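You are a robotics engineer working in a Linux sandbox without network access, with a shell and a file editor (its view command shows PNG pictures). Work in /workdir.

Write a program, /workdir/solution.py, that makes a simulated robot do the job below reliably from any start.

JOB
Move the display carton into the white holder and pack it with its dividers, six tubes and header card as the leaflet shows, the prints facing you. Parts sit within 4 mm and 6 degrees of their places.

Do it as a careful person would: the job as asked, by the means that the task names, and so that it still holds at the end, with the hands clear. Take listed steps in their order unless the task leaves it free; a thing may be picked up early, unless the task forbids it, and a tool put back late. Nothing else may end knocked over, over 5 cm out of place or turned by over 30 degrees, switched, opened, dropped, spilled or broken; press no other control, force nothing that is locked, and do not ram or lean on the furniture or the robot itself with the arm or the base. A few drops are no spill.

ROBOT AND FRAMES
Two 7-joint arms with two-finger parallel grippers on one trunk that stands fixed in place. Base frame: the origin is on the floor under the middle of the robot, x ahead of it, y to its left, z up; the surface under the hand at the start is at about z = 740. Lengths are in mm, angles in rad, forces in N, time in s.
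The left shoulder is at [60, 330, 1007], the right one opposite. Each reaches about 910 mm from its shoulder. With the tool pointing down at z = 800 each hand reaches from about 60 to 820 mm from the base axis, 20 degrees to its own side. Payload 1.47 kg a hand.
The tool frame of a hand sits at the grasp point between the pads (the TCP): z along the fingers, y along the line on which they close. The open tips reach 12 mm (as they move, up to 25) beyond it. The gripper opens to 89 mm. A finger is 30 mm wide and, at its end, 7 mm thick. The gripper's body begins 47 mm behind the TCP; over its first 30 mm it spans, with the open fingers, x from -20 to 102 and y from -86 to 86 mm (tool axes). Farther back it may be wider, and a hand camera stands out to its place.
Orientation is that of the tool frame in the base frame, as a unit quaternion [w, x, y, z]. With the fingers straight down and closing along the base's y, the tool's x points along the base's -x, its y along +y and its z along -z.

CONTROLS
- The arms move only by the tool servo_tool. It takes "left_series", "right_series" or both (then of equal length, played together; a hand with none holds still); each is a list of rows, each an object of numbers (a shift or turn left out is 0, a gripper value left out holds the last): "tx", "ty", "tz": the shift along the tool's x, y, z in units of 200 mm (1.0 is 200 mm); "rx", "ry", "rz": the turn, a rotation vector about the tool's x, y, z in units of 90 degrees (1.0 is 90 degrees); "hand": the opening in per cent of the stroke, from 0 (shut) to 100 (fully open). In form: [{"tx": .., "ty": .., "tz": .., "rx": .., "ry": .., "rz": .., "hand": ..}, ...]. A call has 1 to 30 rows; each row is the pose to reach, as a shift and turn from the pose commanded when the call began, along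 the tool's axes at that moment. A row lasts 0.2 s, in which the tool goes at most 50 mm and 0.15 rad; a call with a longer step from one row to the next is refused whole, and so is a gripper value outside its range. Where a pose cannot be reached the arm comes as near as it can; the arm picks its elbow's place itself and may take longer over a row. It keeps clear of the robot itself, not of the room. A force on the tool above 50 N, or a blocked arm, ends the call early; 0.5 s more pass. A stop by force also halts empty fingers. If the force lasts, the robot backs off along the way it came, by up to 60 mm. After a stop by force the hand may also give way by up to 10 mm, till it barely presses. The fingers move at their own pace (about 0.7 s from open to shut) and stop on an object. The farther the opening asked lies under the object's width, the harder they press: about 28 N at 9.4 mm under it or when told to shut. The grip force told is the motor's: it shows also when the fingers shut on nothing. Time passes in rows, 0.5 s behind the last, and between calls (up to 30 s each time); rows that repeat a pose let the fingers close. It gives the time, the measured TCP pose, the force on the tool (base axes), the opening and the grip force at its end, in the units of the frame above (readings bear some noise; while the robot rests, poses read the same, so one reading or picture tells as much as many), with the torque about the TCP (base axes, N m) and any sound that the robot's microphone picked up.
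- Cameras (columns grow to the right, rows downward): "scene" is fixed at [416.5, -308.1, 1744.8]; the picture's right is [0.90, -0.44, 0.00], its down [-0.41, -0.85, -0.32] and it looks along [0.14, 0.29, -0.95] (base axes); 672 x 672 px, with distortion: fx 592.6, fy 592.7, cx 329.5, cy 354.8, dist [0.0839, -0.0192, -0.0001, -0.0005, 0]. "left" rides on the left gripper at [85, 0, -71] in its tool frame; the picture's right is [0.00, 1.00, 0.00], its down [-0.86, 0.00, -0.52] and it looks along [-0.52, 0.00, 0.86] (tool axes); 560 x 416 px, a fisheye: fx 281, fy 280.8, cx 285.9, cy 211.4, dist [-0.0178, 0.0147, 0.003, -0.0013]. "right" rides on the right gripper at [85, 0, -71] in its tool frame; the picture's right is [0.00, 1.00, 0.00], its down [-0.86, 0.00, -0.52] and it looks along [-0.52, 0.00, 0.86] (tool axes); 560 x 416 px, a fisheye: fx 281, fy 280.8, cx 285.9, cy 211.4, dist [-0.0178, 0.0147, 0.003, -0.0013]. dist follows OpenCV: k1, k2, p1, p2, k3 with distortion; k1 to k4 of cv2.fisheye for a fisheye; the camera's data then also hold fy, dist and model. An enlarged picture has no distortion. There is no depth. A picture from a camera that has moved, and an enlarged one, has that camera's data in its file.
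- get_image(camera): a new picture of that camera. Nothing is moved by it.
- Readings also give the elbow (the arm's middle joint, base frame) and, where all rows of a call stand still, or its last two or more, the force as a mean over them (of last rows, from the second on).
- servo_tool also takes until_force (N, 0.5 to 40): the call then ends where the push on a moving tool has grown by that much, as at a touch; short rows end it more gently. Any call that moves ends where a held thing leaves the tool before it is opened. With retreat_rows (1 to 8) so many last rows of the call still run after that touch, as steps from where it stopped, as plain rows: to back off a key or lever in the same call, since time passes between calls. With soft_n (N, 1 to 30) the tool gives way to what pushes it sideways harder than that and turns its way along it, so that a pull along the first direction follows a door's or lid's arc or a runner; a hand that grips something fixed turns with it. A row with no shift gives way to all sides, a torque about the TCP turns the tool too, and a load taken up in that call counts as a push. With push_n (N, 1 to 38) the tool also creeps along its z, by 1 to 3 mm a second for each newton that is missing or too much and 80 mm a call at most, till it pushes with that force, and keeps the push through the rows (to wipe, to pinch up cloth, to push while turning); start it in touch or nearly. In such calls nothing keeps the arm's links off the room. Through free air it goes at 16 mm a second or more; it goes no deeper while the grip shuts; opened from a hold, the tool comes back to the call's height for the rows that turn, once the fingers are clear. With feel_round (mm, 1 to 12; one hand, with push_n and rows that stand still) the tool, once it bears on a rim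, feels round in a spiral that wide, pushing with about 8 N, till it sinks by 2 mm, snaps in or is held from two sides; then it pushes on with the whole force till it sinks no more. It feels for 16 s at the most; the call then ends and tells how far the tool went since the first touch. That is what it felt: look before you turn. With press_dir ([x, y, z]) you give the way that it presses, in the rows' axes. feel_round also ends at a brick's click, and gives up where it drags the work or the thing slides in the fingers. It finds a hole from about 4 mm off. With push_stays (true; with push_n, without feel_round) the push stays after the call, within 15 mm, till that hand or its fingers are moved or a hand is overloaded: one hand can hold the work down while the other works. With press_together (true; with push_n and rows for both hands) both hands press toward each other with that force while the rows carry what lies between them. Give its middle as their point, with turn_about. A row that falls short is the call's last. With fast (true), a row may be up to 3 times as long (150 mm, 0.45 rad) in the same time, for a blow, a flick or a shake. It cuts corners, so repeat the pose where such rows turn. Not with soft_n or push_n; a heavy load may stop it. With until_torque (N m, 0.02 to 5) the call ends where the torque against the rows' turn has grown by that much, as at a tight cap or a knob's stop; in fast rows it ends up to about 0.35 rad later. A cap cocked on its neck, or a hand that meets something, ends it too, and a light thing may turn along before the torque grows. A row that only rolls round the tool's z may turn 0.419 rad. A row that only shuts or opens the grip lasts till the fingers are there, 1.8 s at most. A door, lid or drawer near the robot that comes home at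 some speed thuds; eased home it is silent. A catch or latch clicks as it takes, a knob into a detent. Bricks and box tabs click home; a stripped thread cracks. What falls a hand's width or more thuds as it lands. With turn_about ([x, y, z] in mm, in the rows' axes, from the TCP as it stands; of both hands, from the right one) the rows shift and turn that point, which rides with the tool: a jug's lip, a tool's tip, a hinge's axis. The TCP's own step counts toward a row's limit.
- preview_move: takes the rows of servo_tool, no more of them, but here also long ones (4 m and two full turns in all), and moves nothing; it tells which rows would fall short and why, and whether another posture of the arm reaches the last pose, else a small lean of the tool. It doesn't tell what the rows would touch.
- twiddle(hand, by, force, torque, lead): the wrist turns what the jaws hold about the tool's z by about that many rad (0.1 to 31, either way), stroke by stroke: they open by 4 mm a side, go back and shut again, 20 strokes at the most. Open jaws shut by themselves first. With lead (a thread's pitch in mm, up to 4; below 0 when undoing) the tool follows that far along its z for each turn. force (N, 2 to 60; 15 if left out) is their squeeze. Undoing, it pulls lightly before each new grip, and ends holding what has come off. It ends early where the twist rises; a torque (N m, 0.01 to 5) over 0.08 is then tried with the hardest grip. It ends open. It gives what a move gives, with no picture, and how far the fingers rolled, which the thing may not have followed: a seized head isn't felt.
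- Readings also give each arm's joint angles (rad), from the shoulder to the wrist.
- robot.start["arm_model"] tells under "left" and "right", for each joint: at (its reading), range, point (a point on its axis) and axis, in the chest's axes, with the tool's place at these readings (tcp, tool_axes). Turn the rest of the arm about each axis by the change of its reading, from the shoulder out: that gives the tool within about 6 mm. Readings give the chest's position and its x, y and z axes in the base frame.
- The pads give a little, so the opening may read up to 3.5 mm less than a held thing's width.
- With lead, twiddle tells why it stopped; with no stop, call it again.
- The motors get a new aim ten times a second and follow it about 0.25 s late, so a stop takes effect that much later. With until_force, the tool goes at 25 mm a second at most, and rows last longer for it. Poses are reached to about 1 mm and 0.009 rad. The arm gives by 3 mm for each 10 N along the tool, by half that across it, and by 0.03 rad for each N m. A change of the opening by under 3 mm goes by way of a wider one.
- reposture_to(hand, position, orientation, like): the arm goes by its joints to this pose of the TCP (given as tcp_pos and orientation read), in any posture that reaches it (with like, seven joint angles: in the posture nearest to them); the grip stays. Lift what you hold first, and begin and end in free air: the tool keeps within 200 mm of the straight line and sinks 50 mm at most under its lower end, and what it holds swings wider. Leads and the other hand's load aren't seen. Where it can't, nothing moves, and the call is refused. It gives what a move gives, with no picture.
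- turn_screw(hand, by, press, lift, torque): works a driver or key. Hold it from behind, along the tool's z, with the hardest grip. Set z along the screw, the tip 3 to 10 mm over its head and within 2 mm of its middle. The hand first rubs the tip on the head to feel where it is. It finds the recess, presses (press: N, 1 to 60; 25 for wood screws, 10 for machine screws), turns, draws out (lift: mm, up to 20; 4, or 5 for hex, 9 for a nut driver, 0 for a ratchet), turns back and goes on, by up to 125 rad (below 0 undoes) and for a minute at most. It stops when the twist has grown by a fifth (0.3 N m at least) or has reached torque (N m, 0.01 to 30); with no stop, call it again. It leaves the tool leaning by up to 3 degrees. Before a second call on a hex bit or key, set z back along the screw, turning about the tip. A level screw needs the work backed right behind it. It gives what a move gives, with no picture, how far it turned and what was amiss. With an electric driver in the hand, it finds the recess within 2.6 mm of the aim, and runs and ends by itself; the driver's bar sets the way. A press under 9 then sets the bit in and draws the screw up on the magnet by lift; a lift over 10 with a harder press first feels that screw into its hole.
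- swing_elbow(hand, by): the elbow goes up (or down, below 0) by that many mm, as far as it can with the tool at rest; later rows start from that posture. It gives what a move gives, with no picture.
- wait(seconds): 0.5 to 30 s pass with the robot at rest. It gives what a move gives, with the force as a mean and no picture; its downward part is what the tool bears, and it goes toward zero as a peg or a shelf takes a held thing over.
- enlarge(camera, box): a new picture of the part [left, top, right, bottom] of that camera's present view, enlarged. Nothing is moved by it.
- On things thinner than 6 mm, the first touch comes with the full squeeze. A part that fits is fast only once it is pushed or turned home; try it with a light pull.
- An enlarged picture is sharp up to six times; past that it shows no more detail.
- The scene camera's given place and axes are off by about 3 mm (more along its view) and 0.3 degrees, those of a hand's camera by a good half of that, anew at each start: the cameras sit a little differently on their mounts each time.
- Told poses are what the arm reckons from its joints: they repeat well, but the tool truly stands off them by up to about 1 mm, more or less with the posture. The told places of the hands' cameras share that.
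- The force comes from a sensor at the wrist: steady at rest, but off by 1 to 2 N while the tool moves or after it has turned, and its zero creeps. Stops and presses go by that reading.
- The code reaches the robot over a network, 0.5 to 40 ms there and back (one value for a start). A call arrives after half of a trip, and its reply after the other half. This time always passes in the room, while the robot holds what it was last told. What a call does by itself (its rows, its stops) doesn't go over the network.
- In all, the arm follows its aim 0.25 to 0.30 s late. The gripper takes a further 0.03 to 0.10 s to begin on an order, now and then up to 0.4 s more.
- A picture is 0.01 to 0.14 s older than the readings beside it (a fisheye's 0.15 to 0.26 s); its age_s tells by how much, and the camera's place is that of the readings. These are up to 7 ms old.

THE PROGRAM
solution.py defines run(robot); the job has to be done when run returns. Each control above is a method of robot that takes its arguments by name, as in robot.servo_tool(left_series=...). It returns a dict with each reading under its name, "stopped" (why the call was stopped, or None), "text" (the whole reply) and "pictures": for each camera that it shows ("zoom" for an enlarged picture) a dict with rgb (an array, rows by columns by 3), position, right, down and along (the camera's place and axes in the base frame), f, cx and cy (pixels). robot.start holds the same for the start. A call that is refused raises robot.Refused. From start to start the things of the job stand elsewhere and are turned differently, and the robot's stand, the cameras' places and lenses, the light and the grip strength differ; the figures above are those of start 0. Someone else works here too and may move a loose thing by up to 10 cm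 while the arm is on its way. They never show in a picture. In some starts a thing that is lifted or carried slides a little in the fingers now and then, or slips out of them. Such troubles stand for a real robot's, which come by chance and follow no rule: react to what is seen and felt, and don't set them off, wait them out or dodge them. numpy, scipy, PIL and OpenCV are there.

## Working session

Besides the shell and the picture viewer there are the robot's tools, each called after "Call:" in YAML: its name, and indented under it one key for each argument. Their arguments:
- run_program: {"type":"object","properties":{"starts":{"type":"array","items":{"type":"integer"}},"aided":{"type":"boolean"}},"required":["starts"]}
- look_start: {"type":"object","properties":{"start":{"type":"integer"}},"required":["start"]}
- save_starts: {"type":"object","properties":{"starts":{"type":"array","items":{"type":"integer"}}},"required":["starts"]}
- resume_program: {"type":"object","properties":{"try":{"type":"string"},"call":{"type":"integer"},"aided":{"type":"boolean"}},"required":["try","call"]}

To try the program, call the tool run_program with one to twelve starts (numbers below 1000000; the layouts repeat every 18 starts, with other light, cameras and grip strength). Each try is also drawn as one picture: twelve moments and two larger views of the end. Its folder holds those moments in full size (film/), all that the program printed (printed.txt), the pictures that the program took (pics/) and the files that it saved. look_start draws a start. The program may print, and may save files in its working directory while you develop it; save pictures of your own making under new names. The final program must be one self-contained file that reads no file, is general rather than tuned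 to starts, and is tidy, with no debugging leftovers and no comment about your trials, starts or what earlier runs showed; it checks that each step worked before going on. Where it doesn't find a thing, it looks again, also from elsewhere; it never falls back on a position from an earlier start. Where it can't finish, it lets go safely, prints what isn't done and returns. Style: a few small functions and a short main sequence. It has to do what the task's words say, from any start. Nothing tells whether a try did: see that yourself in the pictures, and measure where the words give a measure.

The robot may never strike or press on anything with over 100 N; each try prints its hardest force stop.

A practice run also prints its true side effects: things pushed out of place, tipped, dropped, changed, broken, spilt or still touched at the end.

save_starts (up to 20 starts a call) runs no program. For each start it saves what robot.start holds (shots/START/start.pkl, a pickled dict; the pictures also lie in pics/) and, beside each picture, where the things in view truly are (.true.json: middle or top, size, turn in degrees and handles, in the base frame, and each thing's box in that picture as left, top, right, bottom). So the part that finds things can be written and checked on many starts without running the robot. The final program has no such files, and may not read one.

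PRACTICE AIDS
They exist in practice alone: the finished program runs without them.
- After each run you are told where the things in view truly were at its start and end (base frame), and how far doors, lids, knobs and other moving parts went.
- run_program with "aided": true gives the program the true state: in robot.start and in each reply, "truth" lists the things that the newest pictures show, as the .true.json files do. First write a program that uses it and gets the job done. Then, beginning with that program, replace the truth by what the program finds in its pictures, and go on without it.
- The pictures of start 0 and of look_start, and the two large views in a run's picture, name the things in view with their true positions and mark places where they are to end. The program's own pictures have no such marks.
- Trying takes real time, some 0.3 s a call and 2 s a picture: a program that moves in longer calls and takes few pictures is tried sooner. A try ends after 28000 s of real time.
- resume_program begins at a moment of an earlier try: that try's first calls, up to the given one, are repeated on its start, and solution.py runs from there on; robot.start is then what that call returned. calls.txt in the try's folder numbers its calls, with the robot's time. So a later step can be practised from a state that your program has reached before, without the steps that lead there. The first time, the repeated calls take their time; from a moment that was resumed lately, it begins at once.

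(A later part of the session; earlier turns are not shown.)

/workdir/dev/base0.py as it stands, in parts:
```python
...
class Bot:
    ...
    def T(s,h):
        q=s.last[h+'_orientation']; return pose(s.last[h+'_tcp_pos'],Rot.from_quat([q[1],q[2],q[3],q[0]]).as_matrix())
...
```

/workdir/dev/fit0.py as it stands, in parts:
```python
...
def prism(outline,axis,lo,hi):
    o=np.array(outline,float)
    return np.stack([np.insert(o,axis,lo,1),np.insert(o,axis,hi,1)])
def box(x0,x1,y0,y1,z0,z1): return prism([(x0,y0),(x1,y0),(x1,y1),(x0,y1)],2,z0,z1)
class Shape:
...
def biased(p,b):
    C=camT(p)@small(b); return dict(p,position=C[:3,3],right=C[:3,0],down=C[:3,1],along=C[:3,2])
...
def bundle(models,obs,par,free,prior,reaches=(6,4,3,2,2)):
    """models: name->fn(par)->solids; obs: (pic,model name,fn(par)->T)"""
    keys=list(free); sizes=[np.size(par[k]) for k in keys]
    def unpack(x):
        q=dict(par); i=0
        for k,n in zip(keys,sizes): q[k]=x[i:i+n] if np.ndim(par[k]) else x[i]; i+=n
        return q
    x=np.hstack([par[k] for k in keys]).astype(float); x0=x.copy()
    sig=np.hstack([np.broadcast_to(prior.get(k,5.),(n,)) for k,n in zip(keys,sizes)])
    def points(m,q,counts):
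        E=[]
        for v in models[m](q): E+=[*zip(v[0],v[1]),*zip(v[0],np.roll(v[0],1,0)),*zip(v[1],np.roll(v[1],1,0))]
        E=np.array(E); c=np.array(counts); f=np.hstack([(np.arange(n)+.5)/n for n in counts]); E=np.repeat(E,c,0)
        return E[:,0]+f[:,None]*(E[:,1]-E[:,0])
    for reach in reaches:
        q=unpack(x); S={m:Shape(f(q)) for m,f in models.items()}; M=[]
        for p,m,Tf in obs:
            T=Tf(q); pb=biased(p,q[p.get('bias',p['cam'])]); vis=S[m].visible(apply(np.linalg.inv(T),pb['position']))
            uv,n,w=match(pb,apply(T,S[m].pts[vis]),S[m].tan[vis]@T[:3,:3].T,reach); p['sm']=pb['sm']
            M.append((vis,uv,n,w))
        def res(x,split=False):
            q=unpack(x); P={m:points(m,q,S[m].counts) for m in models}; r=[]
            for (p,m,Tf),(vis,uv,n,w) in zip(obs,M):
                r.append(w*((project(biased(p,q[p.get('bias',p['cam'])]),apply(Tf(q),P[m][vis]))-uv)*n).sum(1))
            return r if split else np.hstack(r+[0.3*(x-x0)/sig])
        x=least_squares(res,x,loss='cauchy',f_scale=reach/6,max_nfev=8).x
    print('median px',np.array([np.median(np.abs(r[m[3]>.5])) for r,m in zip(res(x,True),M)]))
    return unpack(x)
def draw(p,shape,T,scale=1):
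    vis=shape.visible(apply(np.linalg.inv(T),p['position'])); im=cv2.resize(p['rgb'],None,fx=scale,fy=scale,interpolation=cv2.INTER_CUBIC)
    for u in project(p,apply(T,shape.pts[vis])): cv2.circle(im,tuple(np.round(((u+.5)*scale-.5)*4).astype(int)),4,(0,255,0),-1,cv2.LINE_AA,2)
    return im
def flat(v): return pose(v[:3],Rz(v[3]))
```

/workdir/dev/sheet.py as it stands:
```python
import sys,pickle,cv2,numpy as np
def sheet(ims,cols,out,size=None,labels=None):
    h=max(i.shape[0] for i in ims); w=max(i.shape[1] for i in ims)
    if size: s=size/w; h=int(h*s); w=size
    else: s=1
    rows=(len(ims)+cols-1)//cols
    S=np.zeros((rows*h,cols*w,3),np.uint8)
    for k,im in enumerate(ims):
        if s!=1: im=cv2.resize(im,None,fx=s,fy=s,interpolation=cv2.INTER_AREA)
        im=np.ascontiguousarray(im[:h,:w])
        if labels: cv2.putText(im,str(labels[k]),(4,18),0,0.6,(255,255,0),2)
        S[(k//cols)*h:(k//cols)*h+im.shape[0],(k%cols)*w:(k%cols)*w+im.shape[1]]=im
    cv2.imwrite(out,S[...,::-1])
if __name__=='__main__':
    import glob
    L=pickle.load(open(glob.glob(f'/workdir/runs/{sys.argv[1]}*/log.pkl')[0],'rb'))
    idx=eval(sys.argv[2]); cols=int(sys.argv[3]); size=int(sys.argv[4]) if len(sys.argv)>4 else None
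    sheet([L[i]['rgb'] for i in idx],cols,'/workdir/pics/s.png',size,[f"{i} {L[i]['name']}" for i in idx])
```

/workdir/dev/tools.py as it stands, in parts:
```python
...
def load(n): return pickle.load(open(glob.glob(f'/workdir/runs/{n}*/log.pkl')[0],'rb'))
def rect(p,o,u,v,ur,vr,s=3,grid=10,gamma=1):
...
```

Call:
run_program:
  starts: [9]
  aided: true

```text
start 9: the program ran to its end; ended at 75 s after 78 calls; force stops 0; side effects: none; picture: runs/006_start9/film.png
truly, at the start (base frame, mm): display carton middle [365.0, 105.0, 773.0], turned 29.0 degrees; long divider middle [700.0, 270.0, 770.0], turned -90.0 degrees; short divider middle [648.0, 316.0, 770.0], turned -90.0 degrees; short divider middle [648.0, 224.0, 770.0], turned -90.0 degrees; display tube middle [760.0, -37.0, 799.0], turned 178.0 degrees; display tube middle [424.0, -175.0, 799.0], turned 19.0 degrees; display tube middle [745.0, -116.0, 799.0], turned 167.0 degrees; display tube middle [475.0, -334.0, 799.0], turned 77.0 degrees; display tube middle [724.0, -381.0, 799.0], turned 32.0 degrees; display tube middle [443.0, -88.0, 799.0], turned 70.0 degrees; header card middle [753.0, 270.0, 831.0], turned -90.0 degrees
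truly, at the end (base frame, mm): display carton middle [365.0, 105.0, 773.0], turned 29.0 degrees; long divider middle [700.0, 270.0, 770.0], turned -90.0 degrees; short divider middle [648.0, 316.0, 770.0], turned -90.0 degrees; short divider middle [648.0, 224.0, 770.0], turned -90.0 degrees; display tube middle [760.0, -37.0, 799.0], turned 178.0 degrees; display tube middle [424.0, -175.0, 799.0], turned 19.0 degrees; display tube middle [745.0, -116.0, 799.0], turned 167.0 degrees; display tube middle [475.0, -334.0, 799.0], turned 77.0 degrees; display tube middle [724.0, -381.0, 799.0], turned 32.0 degrees; display tube middle [443.0, -88.0, 799.0], turned 70.0 degrees; header card middle [753.0, 270.0, 831.0], turned -90.0 degrees
93  1.93] 2.1
repo left [394.9 121.6 905.7] err [-0.4 -0.4 -0.2] 0.41 None [0.613, -0.164, -0.056, 2.405, -0.014, 0.906, 1.077] [ 0.56 -0.17  0.    2.41 -0.    0.9   1.06] 1.8
repo left [ 422.4   97.1 1006.3] err [ 0.1  0.1 -0.4] 0.28 None [0.635, -0.335, -0.028, 2.342, -0.113, 0.89, 0.387] [ 0.61 -0.34  0.    2.34 -0.11  0.89  0.39] 1.5
repo left [381.6  75.1 905.7] err [ 0.2  0.3 -0.6] 0.18 None [0.759, -0.117, -0.089, 2.358, -0.009, 0.901, -0.389] [ 0.67 -0.12  0.    2.36 -0.    0.9  -0.39] 1.6
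repo left [401.4  39.3 886.4] err [-0.3  0.   0.1] 0.25 None [0.738, 0.276, 0.019, 1.899, -0.11, 1.3, -0.258] [ 0.76  0.28  0.    1.9  -0.11  1.3  -0.26] 1.4
repo left [354.3 124.3 908.4] err [ 0.3 -0.  -0.8] 0.13 None [0.56, -0.534, -0.01, 2.848, 0.449, 0.483, -0.88] [ 0.55 -0.53  0.    2.85  0.46  0.49 -0.89] 1.8
repo left [349.7  81.6 897.8] err [0.  0.2 0.4] 0.3 None [0.754, -0.138, 0.031, 2.389, -0.178, 0.984, -0.963] [ 0.79 -0.14  0.    2.39 -0.18  0.98 -0.95] 1.5
repo left [335.1  88.4 905.7] err [ 0.2 -0.2  0.2] 0.12 None [0.745, -0.271, -0.026, 2.51, -0.007, 0.901, -1.911] [ 0.72 -0.27  0.    2.51 -0.    0.9  -1.91] 1.8
repo left [ 244.5  126.2 1051. ] err [-0.   0.4  0.3] 0.46 None [0.85, -0.714, -0.012, 2.407, -0.005, 1.44, -2.477] [ 0.84 -0.71  0.    2.4  -0.    1.44 -2.48] 1.4
repo left [630.6 257.8 965.5] err [ 0.4 -0.5 -0.1] 0.53 None [0.11, 0.365, 0.017, 1.571, -0.007, 1.215, -2.841] [ 0.13  0.36  0.    1.58 -0.    1.2  -2.84] 2.0
repo left [654.7 216.  965.5] err [ 0.3  0.2 -0.1] 0.17 None [0.183, 0.475, 0.009, 1.407, -0.003, 1.264, -2.077] [ 0.19  0.47  0.    1.41 -0.    1.26 -2.08] 1.6
repo left [700.  199.5 965.5] err [-0.2  0.5 -0.2] 0.3 None [0.19, 0.695, 0.016, 1.059, -0.009, 1.391, -1.367] [ 0.2   0.69  0.    1.07 -0.    1.38 -1.37] 1.8
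repo left [ 650.   147.6 1051. ] err [-0.5 -0.3 -0. ] 0.32 None [0.276, 0.541, 0.04, 1.065, -0.021, 1.534, -1.26] [ 0.3   0.55  0.    1.05 -0.    1.54 -1.27] 0.9
repo left [700.  340.5 965.5] err [ 0.1  0.3 -0.5] 0.23 None [0.005, 0.623, -0.033, 1.178, 0.019, 1.344, 1.543] [-0.02  0.62  0.    1.18 -0.    1.34  1.55] 3.9
repo left [646.  315.3 965.5] err [-0.1  0.5 -0.5] 0.21 None [0.052, 0.394, -0.033, 1.529, 0.014, 1.216, 2.459] [ 0.03  0.4   0.    1.52 -0.    1.22  2.47] 1.8
repo left [ 350.  450. 1050.] err [ 0.3  0.2 -0.4] 0.36 None [-0.349, -0.564, -0.035, 2.318, -0.016, 1.389, -2.466] [-0.39 -0.57  0.    2.32 -0.    1.39 -2.49] 6.3
refused [ 720. -430. 1020.] None it found no way there; nothing moved
```

```bash
cd /workdir/dev; python3 - <<'EOF'
s=open('fit0.py').read()
s=s.replace("        x=least_squares(res,x,loss='cauchy',f_scale=reach/6,max_nfev=8).x\n","""        r=res(x); J=np.stack([(res(x+1e-3*e)-r)/1e-3 for e in np.eye(len(x))],1); d=np.zeros(len(x))
        for _ in range(8):
            w=1/(1+((r+J@d)/(reach/6))**2); w[:-len(x)]*=0.1; w[-len(x):]=1
            d=-np.linalg.solve(J.T@(J*w[:,None]),J.T@(w*r))
        x=x+d
""")
open('fit0.py','w').write(s)
EOF
cat > g1.py <<'EOF'
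exec(open('tools.py').read()); exec(open('fit0.py').read())
M=load('006')
print([(i,p['cam'],p['name']) for i,p in enumerate(M)])
def holder(q):
    S=[box(-q['hx0'],q['hx1'],-q['hy'],q['hy'],0,q['pz'])]; z=q['pz']
    for sx,h in ((1,q['hb']),(-1,q['hf'])):
        a,b=q['ix'],q['ix']+q['t']
        o=[(sx*a,z),(sx*b,z),(sx*b,h),(sx*(a+q['c']),h),(sx*a,h-q['cz'])]
        for sy in (1,-1): S.append(prism(o,1,sy*q['y0'],sy*q['y1']))
    for sy in (1,-1):
        a,b=q['iy'],q['iy']+q['t']; h=q['hs']
        S.append(prism([(sy*a,z),(sy*b,z),(sy*b,h),(sy*(a+q['c']),h),(sy*a,h-q['cz'])],0,-q['x0'],q['x1']))
    return S
par=dict(hx0=79,hx1=75,pz=6,hy=111,ix=48,iy=81.5,t=10,c=5,cz=7,hb=22,hf=18,hs=22,y0=45.5,y1=71.5,x0=28,x1=28,H=np.array([605,0,740,0.]),right=np.zeros(6),left=np.zeros(6),scene=np.zeros(6))
I=[i for i,p in enumerate(M) if p['name']=='holder' and p['cam']!='scene']
obs=[(M[i],'h',lambda q:flat(q['H'])) for i in I]
pr=dict(right=[2,2,2,.2,.2,.2],left=[2,2,2,.2,.2,.2],H=[10,10,.01,2])
q=bundle({'h':holder},obs,par,['H','right','left'],pr,(12,8,6))
q=bundle({'h':holder},obs,q,[k for k in par if k!='scene'],pr,(6,4,3,3,2,2,2))
print({k:np.round(v,2).tolist() for k,v in q.items()})
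pickle.dump(q,open('qh.pkl','wb'))
sheet([draw(biased(M[i],q[M[i]['cam']]),Shape(holder(q)),flat(q['H']),1.5) for i in (I[0],I[2],I[3],I[10])],2,'../pics/s.png')
EOF
time python3 g1.py
```

```text
[(0, 'right', 'holder'), (1, 'right', 'holder'), (2, 'right', 'holder'), (3, 'right', 'holder'), (4, 'right', 'holder'), (5, 'right', 'holder'), (6, 'right', 'holder'), (7, 'right', 'holder'), (8, 'right', 'tray'), (9, 'right', 'tray'), (10, 'right', 'tray'), (11, 'right', 'tray'), (12, 'left', 'holder'), (13, 'left', 'holder'), (14, 'left', 'holder'), (15, 'left', 'holder'), (16, 'left', 'holder'), (17, 'left', 'holder'), (18, 'left', 'holder'), (19, 'left', 'carton'), (20, 'left', 'carton'), (21, 'left', 'carton'), (22, 'left', 'carton'), (23, 'left', 'carton'), (24, 'left', 'carton'), (25, 'left', 'carton'), (26, 'left', 'carton'), (27, 'left', 'carton'), (28, 'left', 'rack'), (29, 'left', 'rack'), (30, 'left', 'rack'), (31, 'left', 'rack'), (32, 'left', 'rack'), (33, 'left', 'rack'), (34, 'scene', 'rack'), (35, 'scene', 'carton'), (36, 'scene', 'holder'), (37, 'scene', 'tray'), (38, 'scene', 'all'), (39, 'right', 'leaflet')]
median px [1.19 0.47 1.13 0.7  1.21 0.75 1.39 2.12 1.16 0.77 1.28 1.43 0.94 0.72 1.47]
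median px [0.42 0.35 0.64 0.46 0.57 0.29 0.51 0.99 0.19 0.26 0.87 1.11 0.79 0.49 0.44]
{'hx0': 79.72, 'hx1': 75.49, 'pz': 3.44, 'hy': 111.09, 'ix': 48.62, 'iy': 82.02, 't': 9.85, 'c': 4.97, 'cz': 7.45, 'hb': 19.21, 'hf': 18.66, 'hs': 19.14, 'y0': 44.86, 'y1': 70.75, 'x0': 27.93, 'x1': 27.92, 'H': [606.1, -0.46, 740.0, -0.06], 'right': [-2.0, -8.79, 2.48, -1.15, 0.45, 0.27], 'left': [0.19, -10.71, 8.07, -1.28, 0.31, 0.02], 'scene': [0.0, 0.0, 0.0, 0.0, 0.0, 0.0]}
real	0m2.066s
user	0m2.791s
sys	0m0.152s
```

View /workdir/pics/s.png

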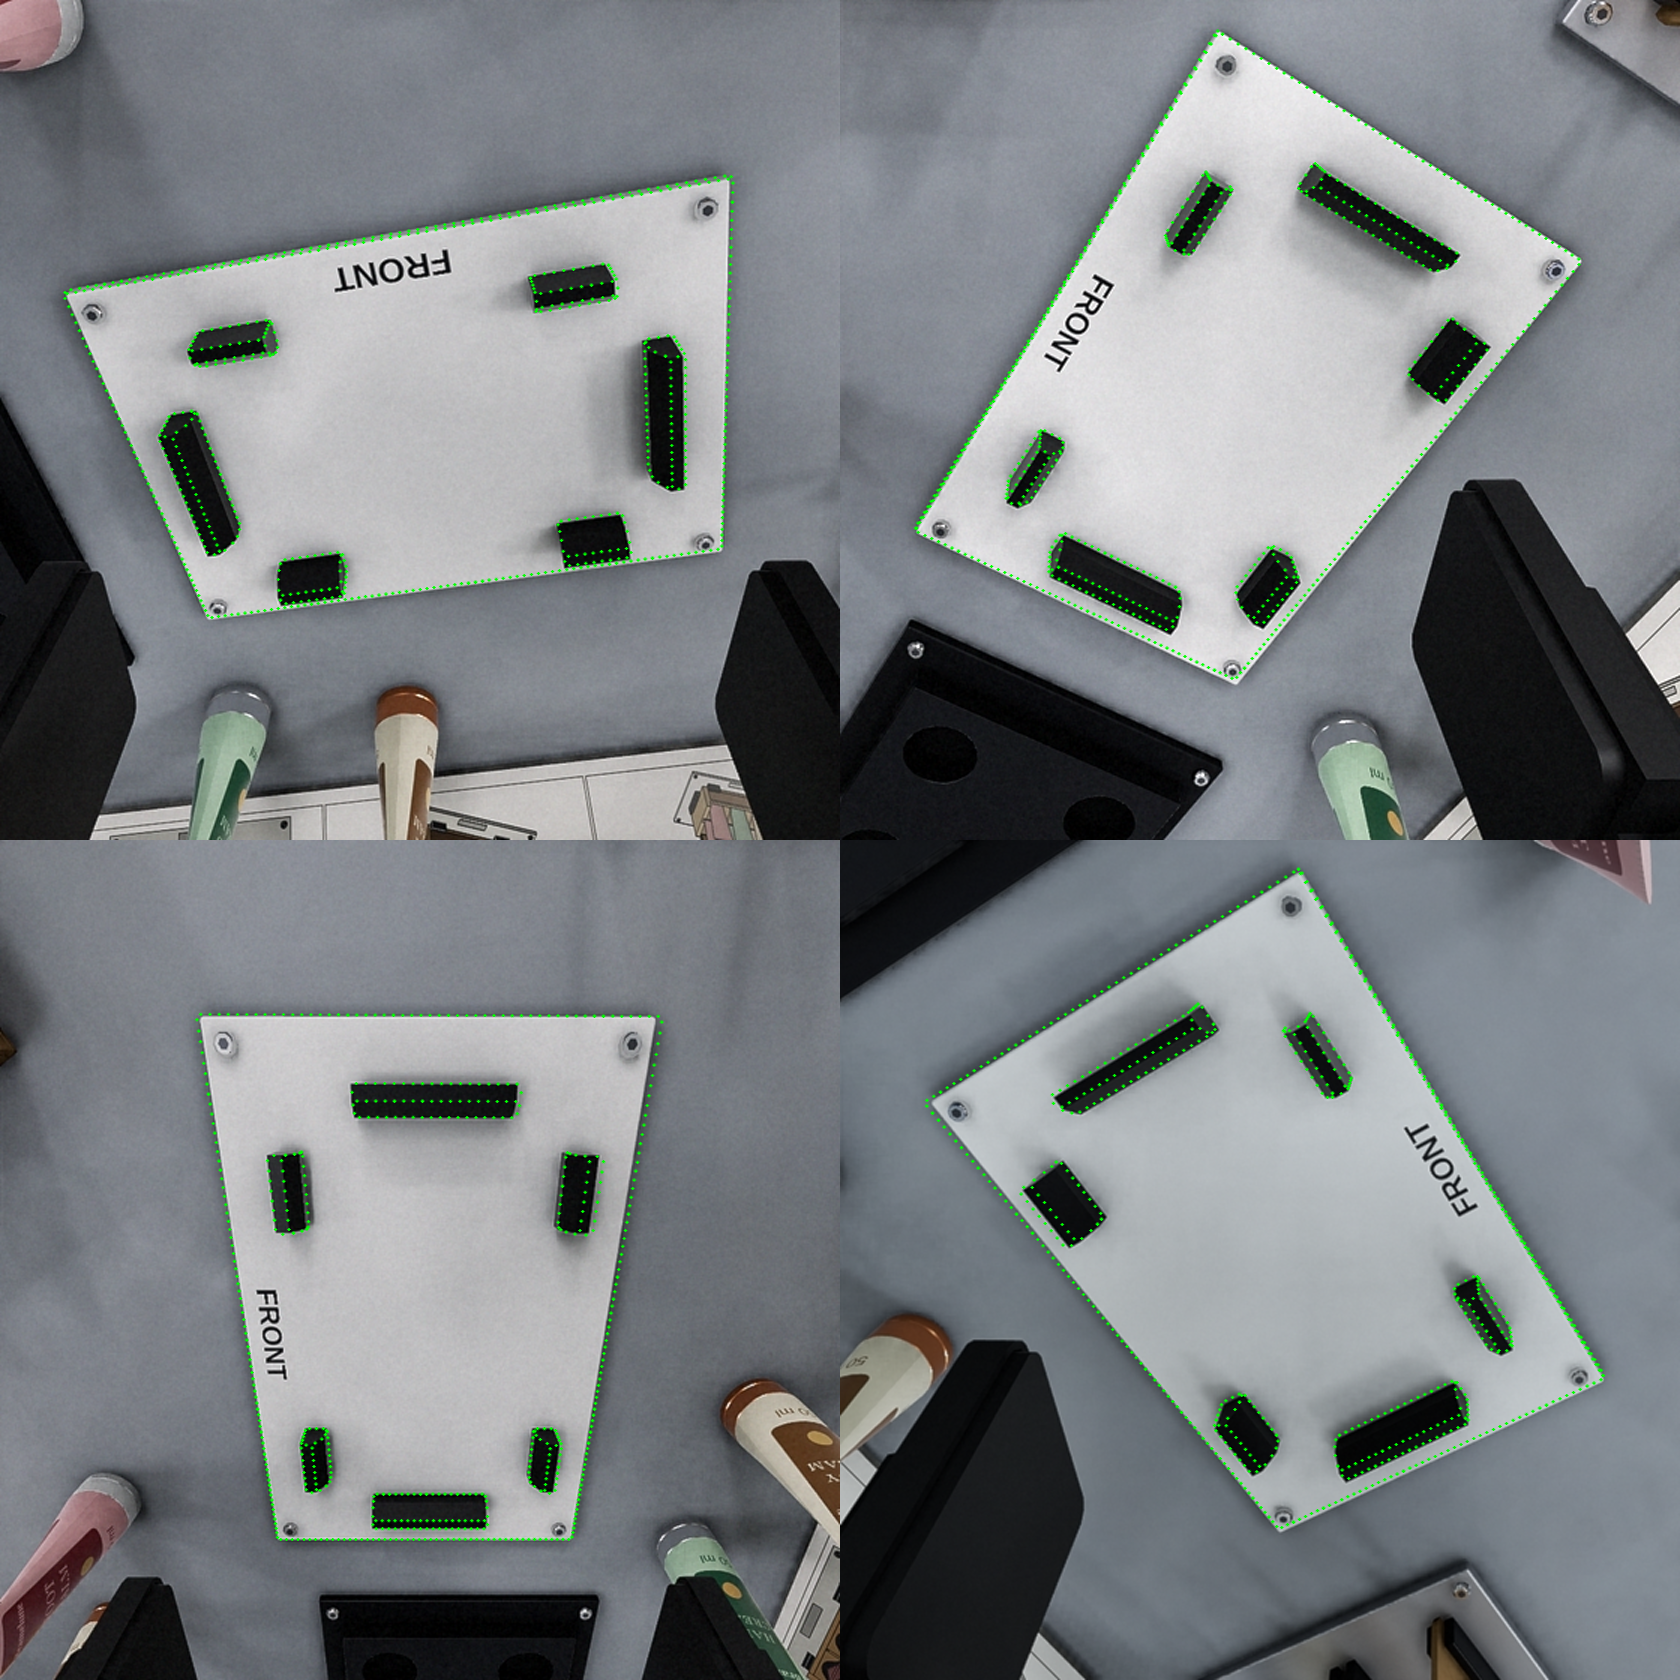

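```bash
cd /workdir/dev; python3 - <<'EOF'
s=open('g1.py').read()
s=s[:s.index("par=dict")].replace("-q['hy'],q['hy'],0,q['pz'])","-q['hy'],q['hy'],q['pz']-.3,q['pz'])").replace("print([(i","#")
s+='''
par=dict(hx0=79.5,hx1=75.5,pz=6,hy=111,ix=48.5,iy=82,t=10,c=5,cz=7,hb=22,hf=22,hs=22,y0=45,y1=71,x0=28,x1=28,H=np.array([606,0,740,0.]),right=np.zeros(6),left=np.zeros(6),scene=np.zeros(6))
I=[i for i,p in enumerate(M) if p['name']=='holder']
pr={}
for i in I: M[i]['bias']=f'b{i}'; par[f'b{i}']=np.zeros(6); pr[f'b{i}']=[5,5,5,1,1,1]
obs=[(M[i],'h',lambda q:flat(q['H'])) for i in I]
q=bundle({'h':holder},obs,par,list(pr),pr,(14,10,8,6,4))
q=bundle({'h':holder},obs,q,list(pr)+'hx0 hx1 ix iy t c cz hb hf hs y0 y1 x0 x1'.split(),pr,(4,3,3,2,2,2))
print({k:np.round(v,2).tolist() for k,v in q.items() if k[0]!='b'})
for i in I: print(i,M[i]['cam'],q[f'b{i}'],round(M[i]['f']),M[i]['cx'],M[i]['cy'],M[i]['age_s'])
'''
open('g2.py','w').write(s)
EOF
python3 g2.py
```

```text
median px [0.19 0.22 0.27 0.19 0.2  0.24 0.17 0.15 0.24 0.28 0.28 0.19 0.21 0.22 0.22 0.3 ]
median px [0.11 0.1  0.17 0.08 0.1  0.1  0.08 0.1  0.09 0.09 0.14 0.08 0.09 0.1  0.14 0.14]
{'hx0': 79.29, 'hx1': 75.28, 'pz': 6, 'hy': 111, 'ix': 48.36, 'iy': 81.7, 't': 9.74, 'c': 4.81, 'cz': 7.36, 'hb': 22.35, 'hf': 22.31, 'hs': 22.33, 'y0': 44.69, 'y1': 70.41, 'x0': 27.61, 'x1': 27.81, 'H': [606.0, 0.0, 740.0, 0.0], 'right': [0.0, 0.0, 0.0, 0.0, 0.0, 0.0], 'left': [0.0, 0.0, 0.0, 0.0, 0.0, 0.0], 'scene': [0.0, 0.0, 0.0, 0.0, 0.0, 0.0]}
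0 right [ 1.12 -1.78 -0.19 -0.02  0.01  0.06] 531 283.5 282.2 0.211
1 right [ 0.26 -1.34  0.76 -0.4   0.24  0.25] 939 283.3 285.0 0.209
2 right [ 1.05 -2.55  0.71 -0.19 -0.02  0.14] 600 163.1 216.3 0.22
3 right [ 0.2  -1.47 -0.3   0.02  0.12  0.11] 406 279.5 420.8 0.228
4 right [-0.13 -0.42  1.12 -0.16  0.09  0.15] 497 279.6 143.5 0.215
5 right [-0.14 -1.61  0.28 -0.08  0.07  0.15] 518 233.6 350.9 0.222
6 right [-0.84 -0.27  0.94 -0.08  0.08 -0.03] 532 280.9 279.6 0.209
7 right [ 0.2   0.61  0.04 -0.08 -0.24  0.06] 787 389.3 282.9 0.196
12 left [ 0.59 -2.82  3.52 -0.03  0.12  0.  ] 530 283.4 284.7 0.181
13 left [ 1.5  -3.68  5.38 -0.58  0.22  0.01] 939 281.3 285.0 0.169
14 left [ 0.58 -3.15  4.39 -0.14  0.17 -0.08] 599 398.6 216.3 0.166
15 left [ 3.15 -4.22  2.58 -0.03  0.09 -0.07] 407 277.1 419.1 0.163
16 left [ 2.63 -3.44  3.95 -0.05  0.01  0.02] 502 280.9 146.4 0.178
17 left [ 3.27 -2.64  4.11 -0.01 -0.04 -0.16] 521 329.5 350.0 0.165
18 left [ 2.54 -1.06  5.71  0.04 -0.12 -0.18] 532 280.9 280.9 0.185
36 scene [ 2.55  1.5  14.62  0.21  0.19 -0.09] 2846 325.7 599.3 0.118
```

```bash
cd /workdir/dev; python3 - <<'EOF'
s=open('fit0.py').read()
s=s.replace("q[p.get('bias',p['cam'])]","q[p['cam']]+q.get(p.get('bias'),0)")
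open('fit0.py','w').write(s)
s=open('g2.py').read()
s=s[:s.index("pr={}")]+'''
pr=dict(right=[2,2,2,.2,.2,.2],left=[2,2,2,.2,.2,.2],scene=[4,4,8,.4,.4,.4],H=[10,10,.01,2])
for i in I: M[i]['bias']=f'b{i}'; par[f'b{i}']=np.zeros(6); pr[f'b{i}']=[.5,.5,.5,.05,.05,.05]
obs=[(M[i],'h',lambda q:flat(q['H'])) for i in I]
q=bundle({'h':holder},obs,par,list(pr),pr,(14,10,8,6,4))
for k in pr:
    if k!='H': pass
q=bundle({'h':holder},obs,{**q,**{k:par[k] for k in ()}},list(pr)+'hy hx0 hx1 ix iy t c cz hb hf hs y0 y1 x0 x1'.split(),pr,(4,3,3,2,2,2))
print({k:np.round(v,2).tolist() for k,v in q.items() if k[0]!='b'})
for i in I: print(i,M[i]['cam'],q[f'b{i}'])
pickle.dump(q,open('qh.pkl','wb'))
'''
open('g2.py','w').write(s)
s=open('fit0.py').read()
s=s.replace("x0=x.copy()","x0=np.hstack([par[k]*(0 if k in('left','right','scene') or (k[0]=='b' and k[1:].isdigit()) else 1) for k in keys])")
open('fit0.py','w').write(s)
EOF
python3 g2.py
```

```text
median px [0.18 0.4  0.23 0.24 0.24 0.25 0.19 0.31 0.23 0.41 0.25 0.22 0.26 0.23 0.24 0.31]
median px [0.12 0.12 0.19 0.09 0.1  0.1  0.1  0.13 0.11 0.16 0.15 0.08 0.09 0.13 0.17 0.15]
{'hx0': 79.8, 'hx1': 75.72, 'pz': 6, 'hy': 111.7, 'ix': 48.62, 'iy': 82.2, 't': 9.82, 'c': 4.85, 'cz': 7.51, 'hb': 22.43, 'hf': 22.47, 'hs': 22.42, 'y0': 44.97, 'y1': 70.85, 'x0': 27.77, 'x1': 27.98, 'H': [605.99, 0.12, 740.0, 0.11], 'right': [-0.09, -0.96, -1.71, -0.1, 0.09, 0.01], 'left': [1.82, -2.76, 2.17, -0.09, 0.13, -0.15], 'scene': [2.12, -0.3, 7.25, 0.08, 0.21, -0.19]}
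0 right [ 0.73 -0.97 -0.35  0.07  0.03 -0.03]
1 right [ 0.99  0.98 -0.57 -0.13  0.09  0.09]
2 right [ 0.2  -1.    0.12  0.04 -0.02  0.  ]
3 right [ 0.33 -0.58 -0.32  0.06  0.03 -0.01]
4 right [-0.15  0.29  0.87 -0.02 -0.01  0.03]
5 right [-0.32 -0.45  0.11  0.03 -0.    0.02]
6 right [-0.89  0.57  0.86 -0.01  0.02 -0.11]
7 right [-0.89  1.09 -0.84 -0.04 -0.12  0.01]
12 left [-0.96 -0.21 -0.47  0.04 -0.03  0.03]
13 left [ 0.31  1.48  0.03 -0.19  0.04  0.03]
14 left [-0.59 -0.27  0.05  0.01  0.   -0.02]
15 left [ 1.04 -1.08 -1.14  0.06  0.05  0.01]
16 left [ 0.12 -0.94 -0.07  0.05 -0.01  0.05]
17 left [ 0.65 -0.01  0.07  0.01 -0.   -0.05]
18 left [-0.46  0.86  1.65  0.01 -0.05 -0.06]
36 scene [ 0.03 -0.    0.03  0.    0.   -0.  ]
```

```bash
cd /workdir/dev; cat > g3.py <<'EOF'
exec(open('tools.py').read()); exec(open('fit0.py').read())
M=load('006'); qh=pickle.load(open('qh.pkl','rb'))
def carton(q):
    X,Y,yi,yg,h,g,w,m,mz=[q[k] for k in 'X Y yi yg h g w m mz'.split()]
    S=[box(-X,X,-yi,yi,0,q['fl']),box(-X,q['xf'],-yi,yi,0,q['hf']),box(q['xb'],X,-yi,yi,0,q['hb'])]
    S.append(prism([(q['xi'],0),(q['xs'],0),(q['xs'],q['hi']-q['sz']),(q['xi']+q['ti'],q['hi']),(q['xi'],q['hi'])],1,-yi,yi))
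    for s in (1,-1):
        S.append(box(-X,X,s*yg,s*Y,0,h))
        for k in (1,-1):
            S.append(prism([(k*X,0),(g+k*w,0),(g+k*w,h-mz),(g+k*m,h),(k*X,h)],1,s*yi,s*yg))
    return S
par=dict(X=47.5,Y=81,yi=72,yg=78,h=56,g=-3.5,w=2,m=5.8,mz=7,fl=3,xf=-41.5,hf=38,xb=44.5,hb=66,xi=37,xs=41,hi=56,sz=7,ti=1.2)
geo=list(par)
par.update(C=np.array([365,105,740,119.]),left=qh['left'],scene=qh['scene'])
I=[i for i,p in enumerate(M) if p['name']=='carton']
pr=dict(C=[10,10,.01,2])
for i in I: M[i]['bias']=f'b{i}'; par[f'b{i}']=np.zeros(6); pr[f'b{i}']=[.7,.7,.7,.05,.05,.05]
obs=[(M[i],'h',lambda q:flat(q['C'])) for i in I]
q=bundle({'h':carton},obs,par,list(pr),pr,(8,6,4))
q=bundle({'h':carton},obs,q,list(pr)+[k for k in geo if k!='Y'],pr,(8,6,6,4,4,3,3,2,2))
print({k:np.round(v,2).tolist() for k,v in q.items() if k[0]!='b'})
for i in I: print(i,M[i]['cam'],q[f'b{i}'])
sheet([draw(biased(M[i],q[M[i]['cam']]+q[f'b{i}']),Shape(carton(q)),flat(q['C']),1.5)[60:780] for i in (I[1],I[3],I[4],I[6])],2,'../pics/s.png')
EOF
python3 g3.py
```

```text
median px [0.33 0.75 0.46 0.51 0.57 0.68 0.42 0.46 0.27 0.44]
median px [0.18 0.12 0.1  0.15 0.12 0.13 0.13 0.14 0.13 0.18]
{'X': 47.19, 'Y': 81, 'yi': 72.03, 'yg': 78.12, 'h': 56.06, 'g': -2.02, 'w': 1.99, 'm': 5.94, 'mz': 6.95, 'fl': 3.24, 'xf': -41.58, 'hf': 39.73, 'xb': 44.48, 'hb': 66.0, 'xi': 38.61, 'xs': 38.6, 'hi': 56.3, 'sz': -0.01, 'ti': -0.0, 'C': [364.8, 105.8, 740.0, 118.78], 'left': [1.82, -2.76, 2.17, -0.09, 0.13, -0.15], 'scene': [2.12, -0.3, 7.25, 0.08, 0.21, -0.19]}
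19 left [-0.21 -0.68  0.44  0.09 -0.02  0.11]
20 left [-0.37  0.16  0.47  0.06 -0.03  0.02]
21 left [-0.54 -0.3   0.05  0.04 -0.06  0.01]
22 left [-0.38  0.03 -0.6  -0.03 -0.05 -0.1 ]
23 left [-0.46  0.19  0.61 -0.02 -0.02 -0.12]
24 left [ 0.38  0.11 -0.55 -0.02  0.   -0.05]
25 left [-0.07  0.01 -0.64 -0.04 -0.02  0.03]
26 left [-0.3   0.22 -0.66 -0.02 -0.    0.02]
27 left [-0.81  0.14  0.29 -0.02  0.02  0.04]
35 scene [-0.11 -0.31 -2.63  0.01 -0.04 -0.02]
```

View /workdir/pics/s.png

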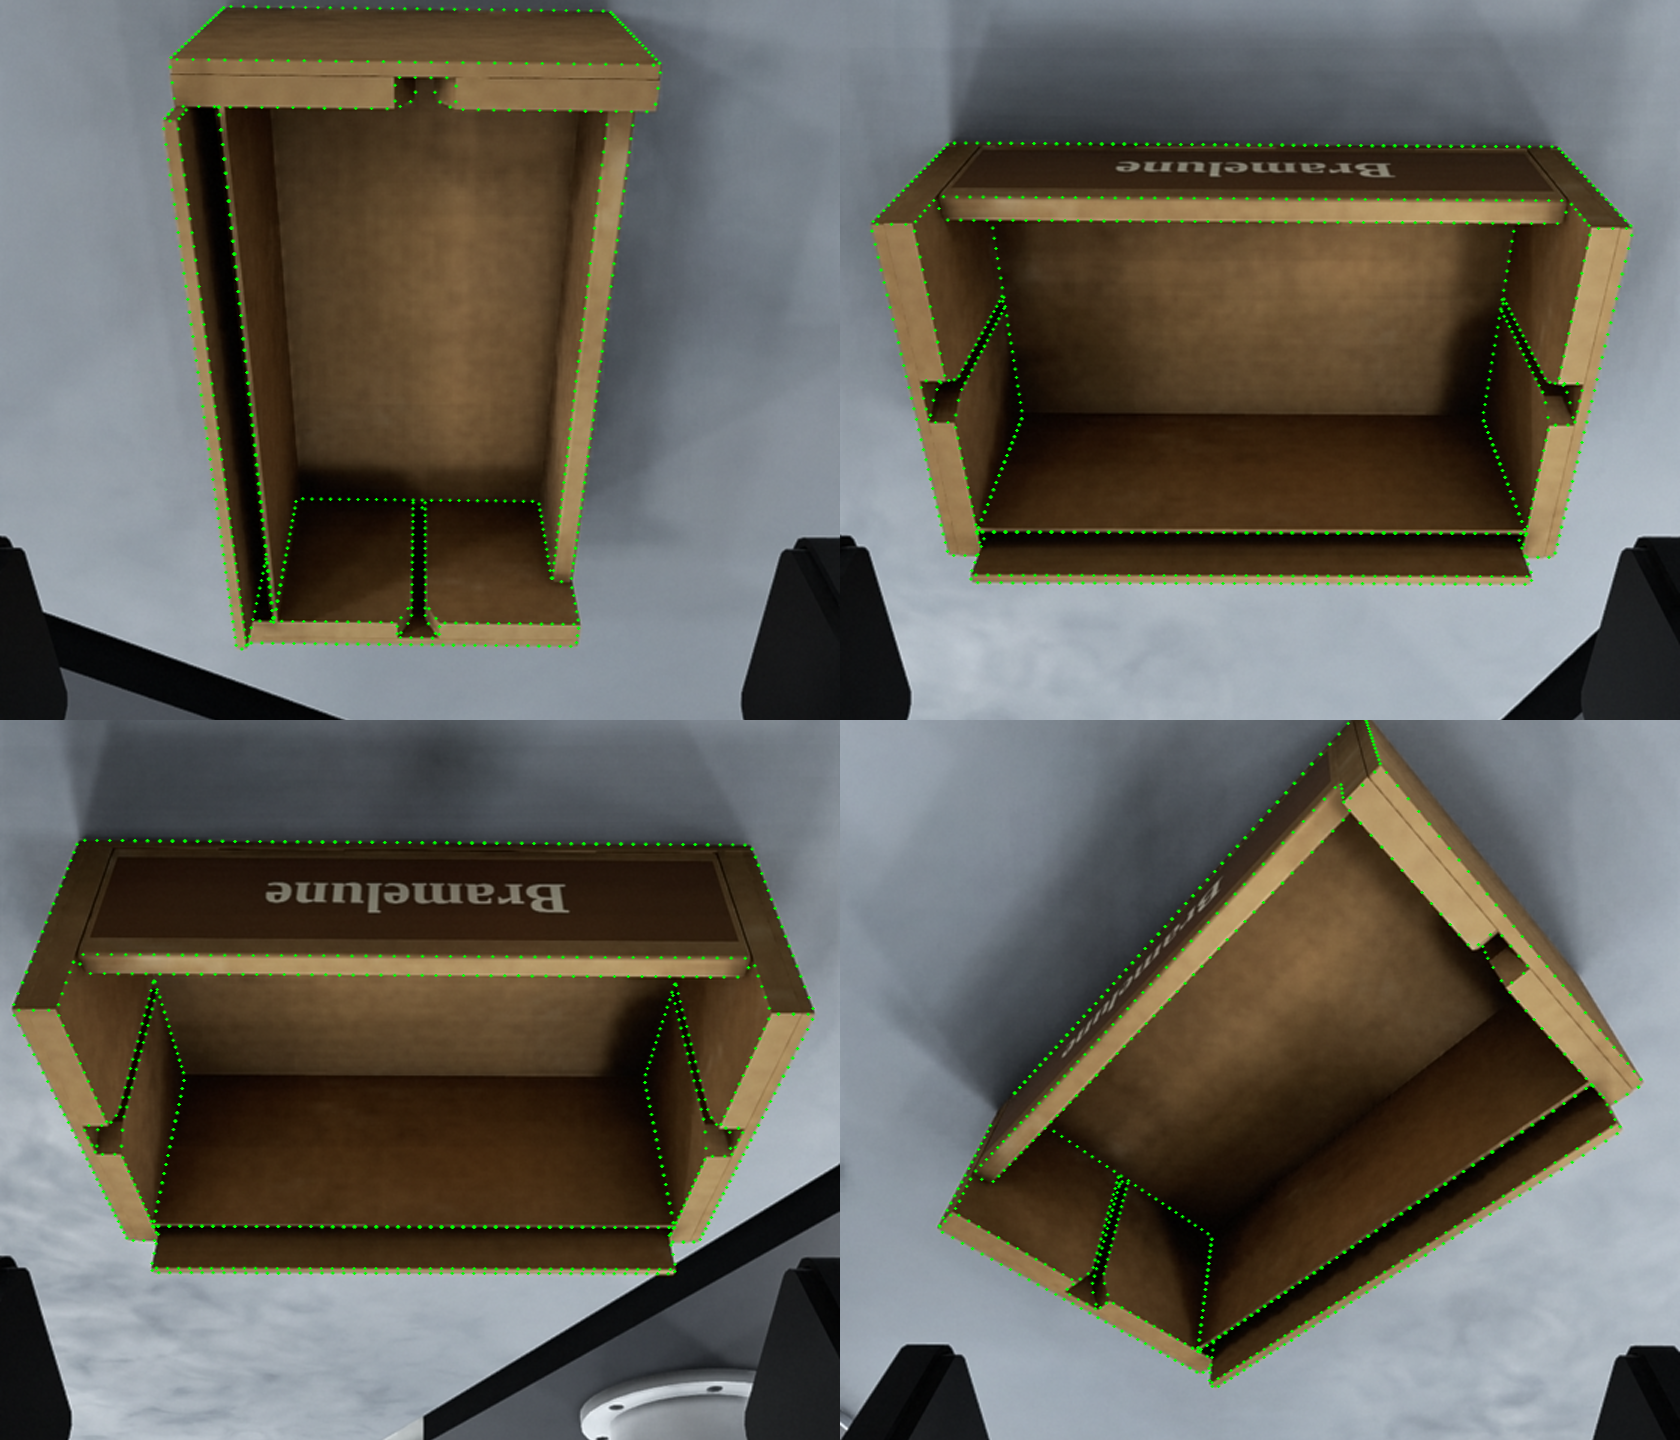

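```bash
cd /workdir/dev; cat > g4.py <<'EOF'
exec(open('tools.py').read()); exec(open('fit0.py').read())
M=load('006'); qh=pickle.load(open('qh.pkl','rb'))
def sh(v,d): return v+np.array(d,float)
def rack(q):
    S=[box(-q['px0'],q['px1'],-q['py'],q['py'],5.7,6)]
    for x,h,w,t in ((-52,q['bh'],q['bw'],q['bt']),(0,q['bh'],q['bw'],q['bt']),(52,q['hh'],q['hw'],q['ht'])):
        for k in (1,-1): S.append(prism([(x+k*w,6),(x+k*t,6),(x+k*t,h),(x+k*(w+q['bc']),h),(x+k*w,h-q['bz'])],1,-q['by'],q['by']))
    L,H,c,cz,s,w,m,mz,d=[q[k] for k in 'L H c cz s w m mz d'.split()]
    x=q['xl']; t=1.5
    S.append(box(x-t,x+t,-L,L,6,6+d))
    S.append(prism([(-s+w,6+d),(s-w,6+d),(s-w,6+H-mz),(s-m,6+H),(-s+m,6+H),(-s+w,6+H-mz)],0,x-t,x+t))
    for k in (1,-1):
        S.append(prism([(k*(s+w),6+d),(k*L,6+d),(k*L,6+H-cz),(k*(L-c),6+H),(k*(s+m),6+H),(k*(s+w),6+H-mz)],0,x-t,x+t))
        y=k*q['ys']; l=q['l']; x2=q['xs']; Hs=q['Hs']; ds=q['ds']; ws=q['ws']
        S.append(prism([(y-l,6+ds),(y+l,6+ds),(y+l,6+Hs-q['sz']),(y+l-q['sc'],6+Hs),(y-l+q['sc'],6+Hs),(y-l,6+Hs-q['sz'])],0,x2-t,x2+t))
        for j in (1,-1): S.append(box(x2-t,x2+t,y+j*ws,y+j*l,6,6+ds))
    S.append(prism([(q['xh']-1,6),(q['xh']+1,6),(q['xh2']+1,q['Hh']),(q['xh2']-1,q['Hh'])],1,-q['yh'],q['yh']))
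    return S
par=dict(px0=80,px1=80,py=102,bh=20,bw=2,bt=7,hh=28,hw=1.5,ht=7,bc=1,bz=2,by=80,L=77,H=48,c=2,cz=4,s=24.5,w=1.9,m=4.5,mz=6,d=24,xl=0,ys=46,l=38.5,xs=-52,Hs=48,ds=24,ws=1.9,sz=4,sc=2,xh=52,xh2=54,Hh=176,yh=70)
geo=list(par)
par.update(C=np.array([700,270,740,0.]),left=qh['left'],scene=qh['scene'])
I=[i for i,p in enumerate(M) if p['name']=='rack']
pr=dict(C=[10,10,.01,2])
for i in I: M[i]['bias']=f'b{i}'; par[f'b{i}']=np.zeros(6); pr[f'b{i}']=[.7,.7,.7,.05,.05,.05]
obs=[(M[i],'h',lambda q:flat(q['C'])) for i in I]
q=bundle({'h':rack},obs,par,['px0','px1','py'],pr,(20,14,8))
for k in 'bw hw bc bz'.split(): pr[k]=.1
q=bundle({'h':rack},obs,q,list(pr)+[k for k in geo if k not in pr],pr,(8,6,6,4,4,3,3,2,2))
print({k:np.round(v,2).tolist() for k,v in q.items() if k in geo or k=='C'})
ims=[draw(biased(M[i],q[M[i]['cam']]+q[f'b{i}']),Shape(rack(q)),flat(q['C']),840/M[i]['rgb'].shape[0]) for i in (I[0],I[2])]
p=biased(M[37],qh['scene']); ims.append(rect(p,[606,-260,764],[0,-1,0],[-1,0,0],(-130,130),(-90,90),3.2,gamma=.4))
p=biased(M[9],qh['right']); ims.append(rect(p,[606,-260,746],[0,-1,0],[-1,0,0],(-130,130),(-90,90),3.2,gamma=.4))
sheet(ims,2,'../pics/s.png')
EOF
python3 g4.py
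```

```text
median px [1.71 1.18 1.18 3.49 1.3  1.94 2.24]
median px [0.22 0.13 0.19 0.18 0.21 0.15 0.17]
{'px0': 77.76, 'px1': 77.21, 'py': 99.56, 'bh': 19.16, 'bw': 1.62, 'bt': 6.82, 'hh': 31.36, 'hw': 1.24, 'ht': 6.31, 'bc': 0.22, 'bz': 2.0, 'by': 79.58, 'L': 76.96, 'H': 48.18, 'c': 2.0, 'cz': 4.0, 's': 24.47, 'w': 1.94, 'm': 4.95, 'mz': 6.13, 'd': 23.48, 'xl': -0.06, 'ys': 45.91, 'l': 38.5, 'xs': -52.02, 'Hs': 48.16, 'ds': 24.49, 'ws': 1.9, 'sz': 4.14, 'sc': 2.0, 'xh': 51.74, 'xh2': 54.98, 'Hh': 175.74, 'yh': 69.73, 'C': [699.04, 270.88, 740.0, 0.04]}
```

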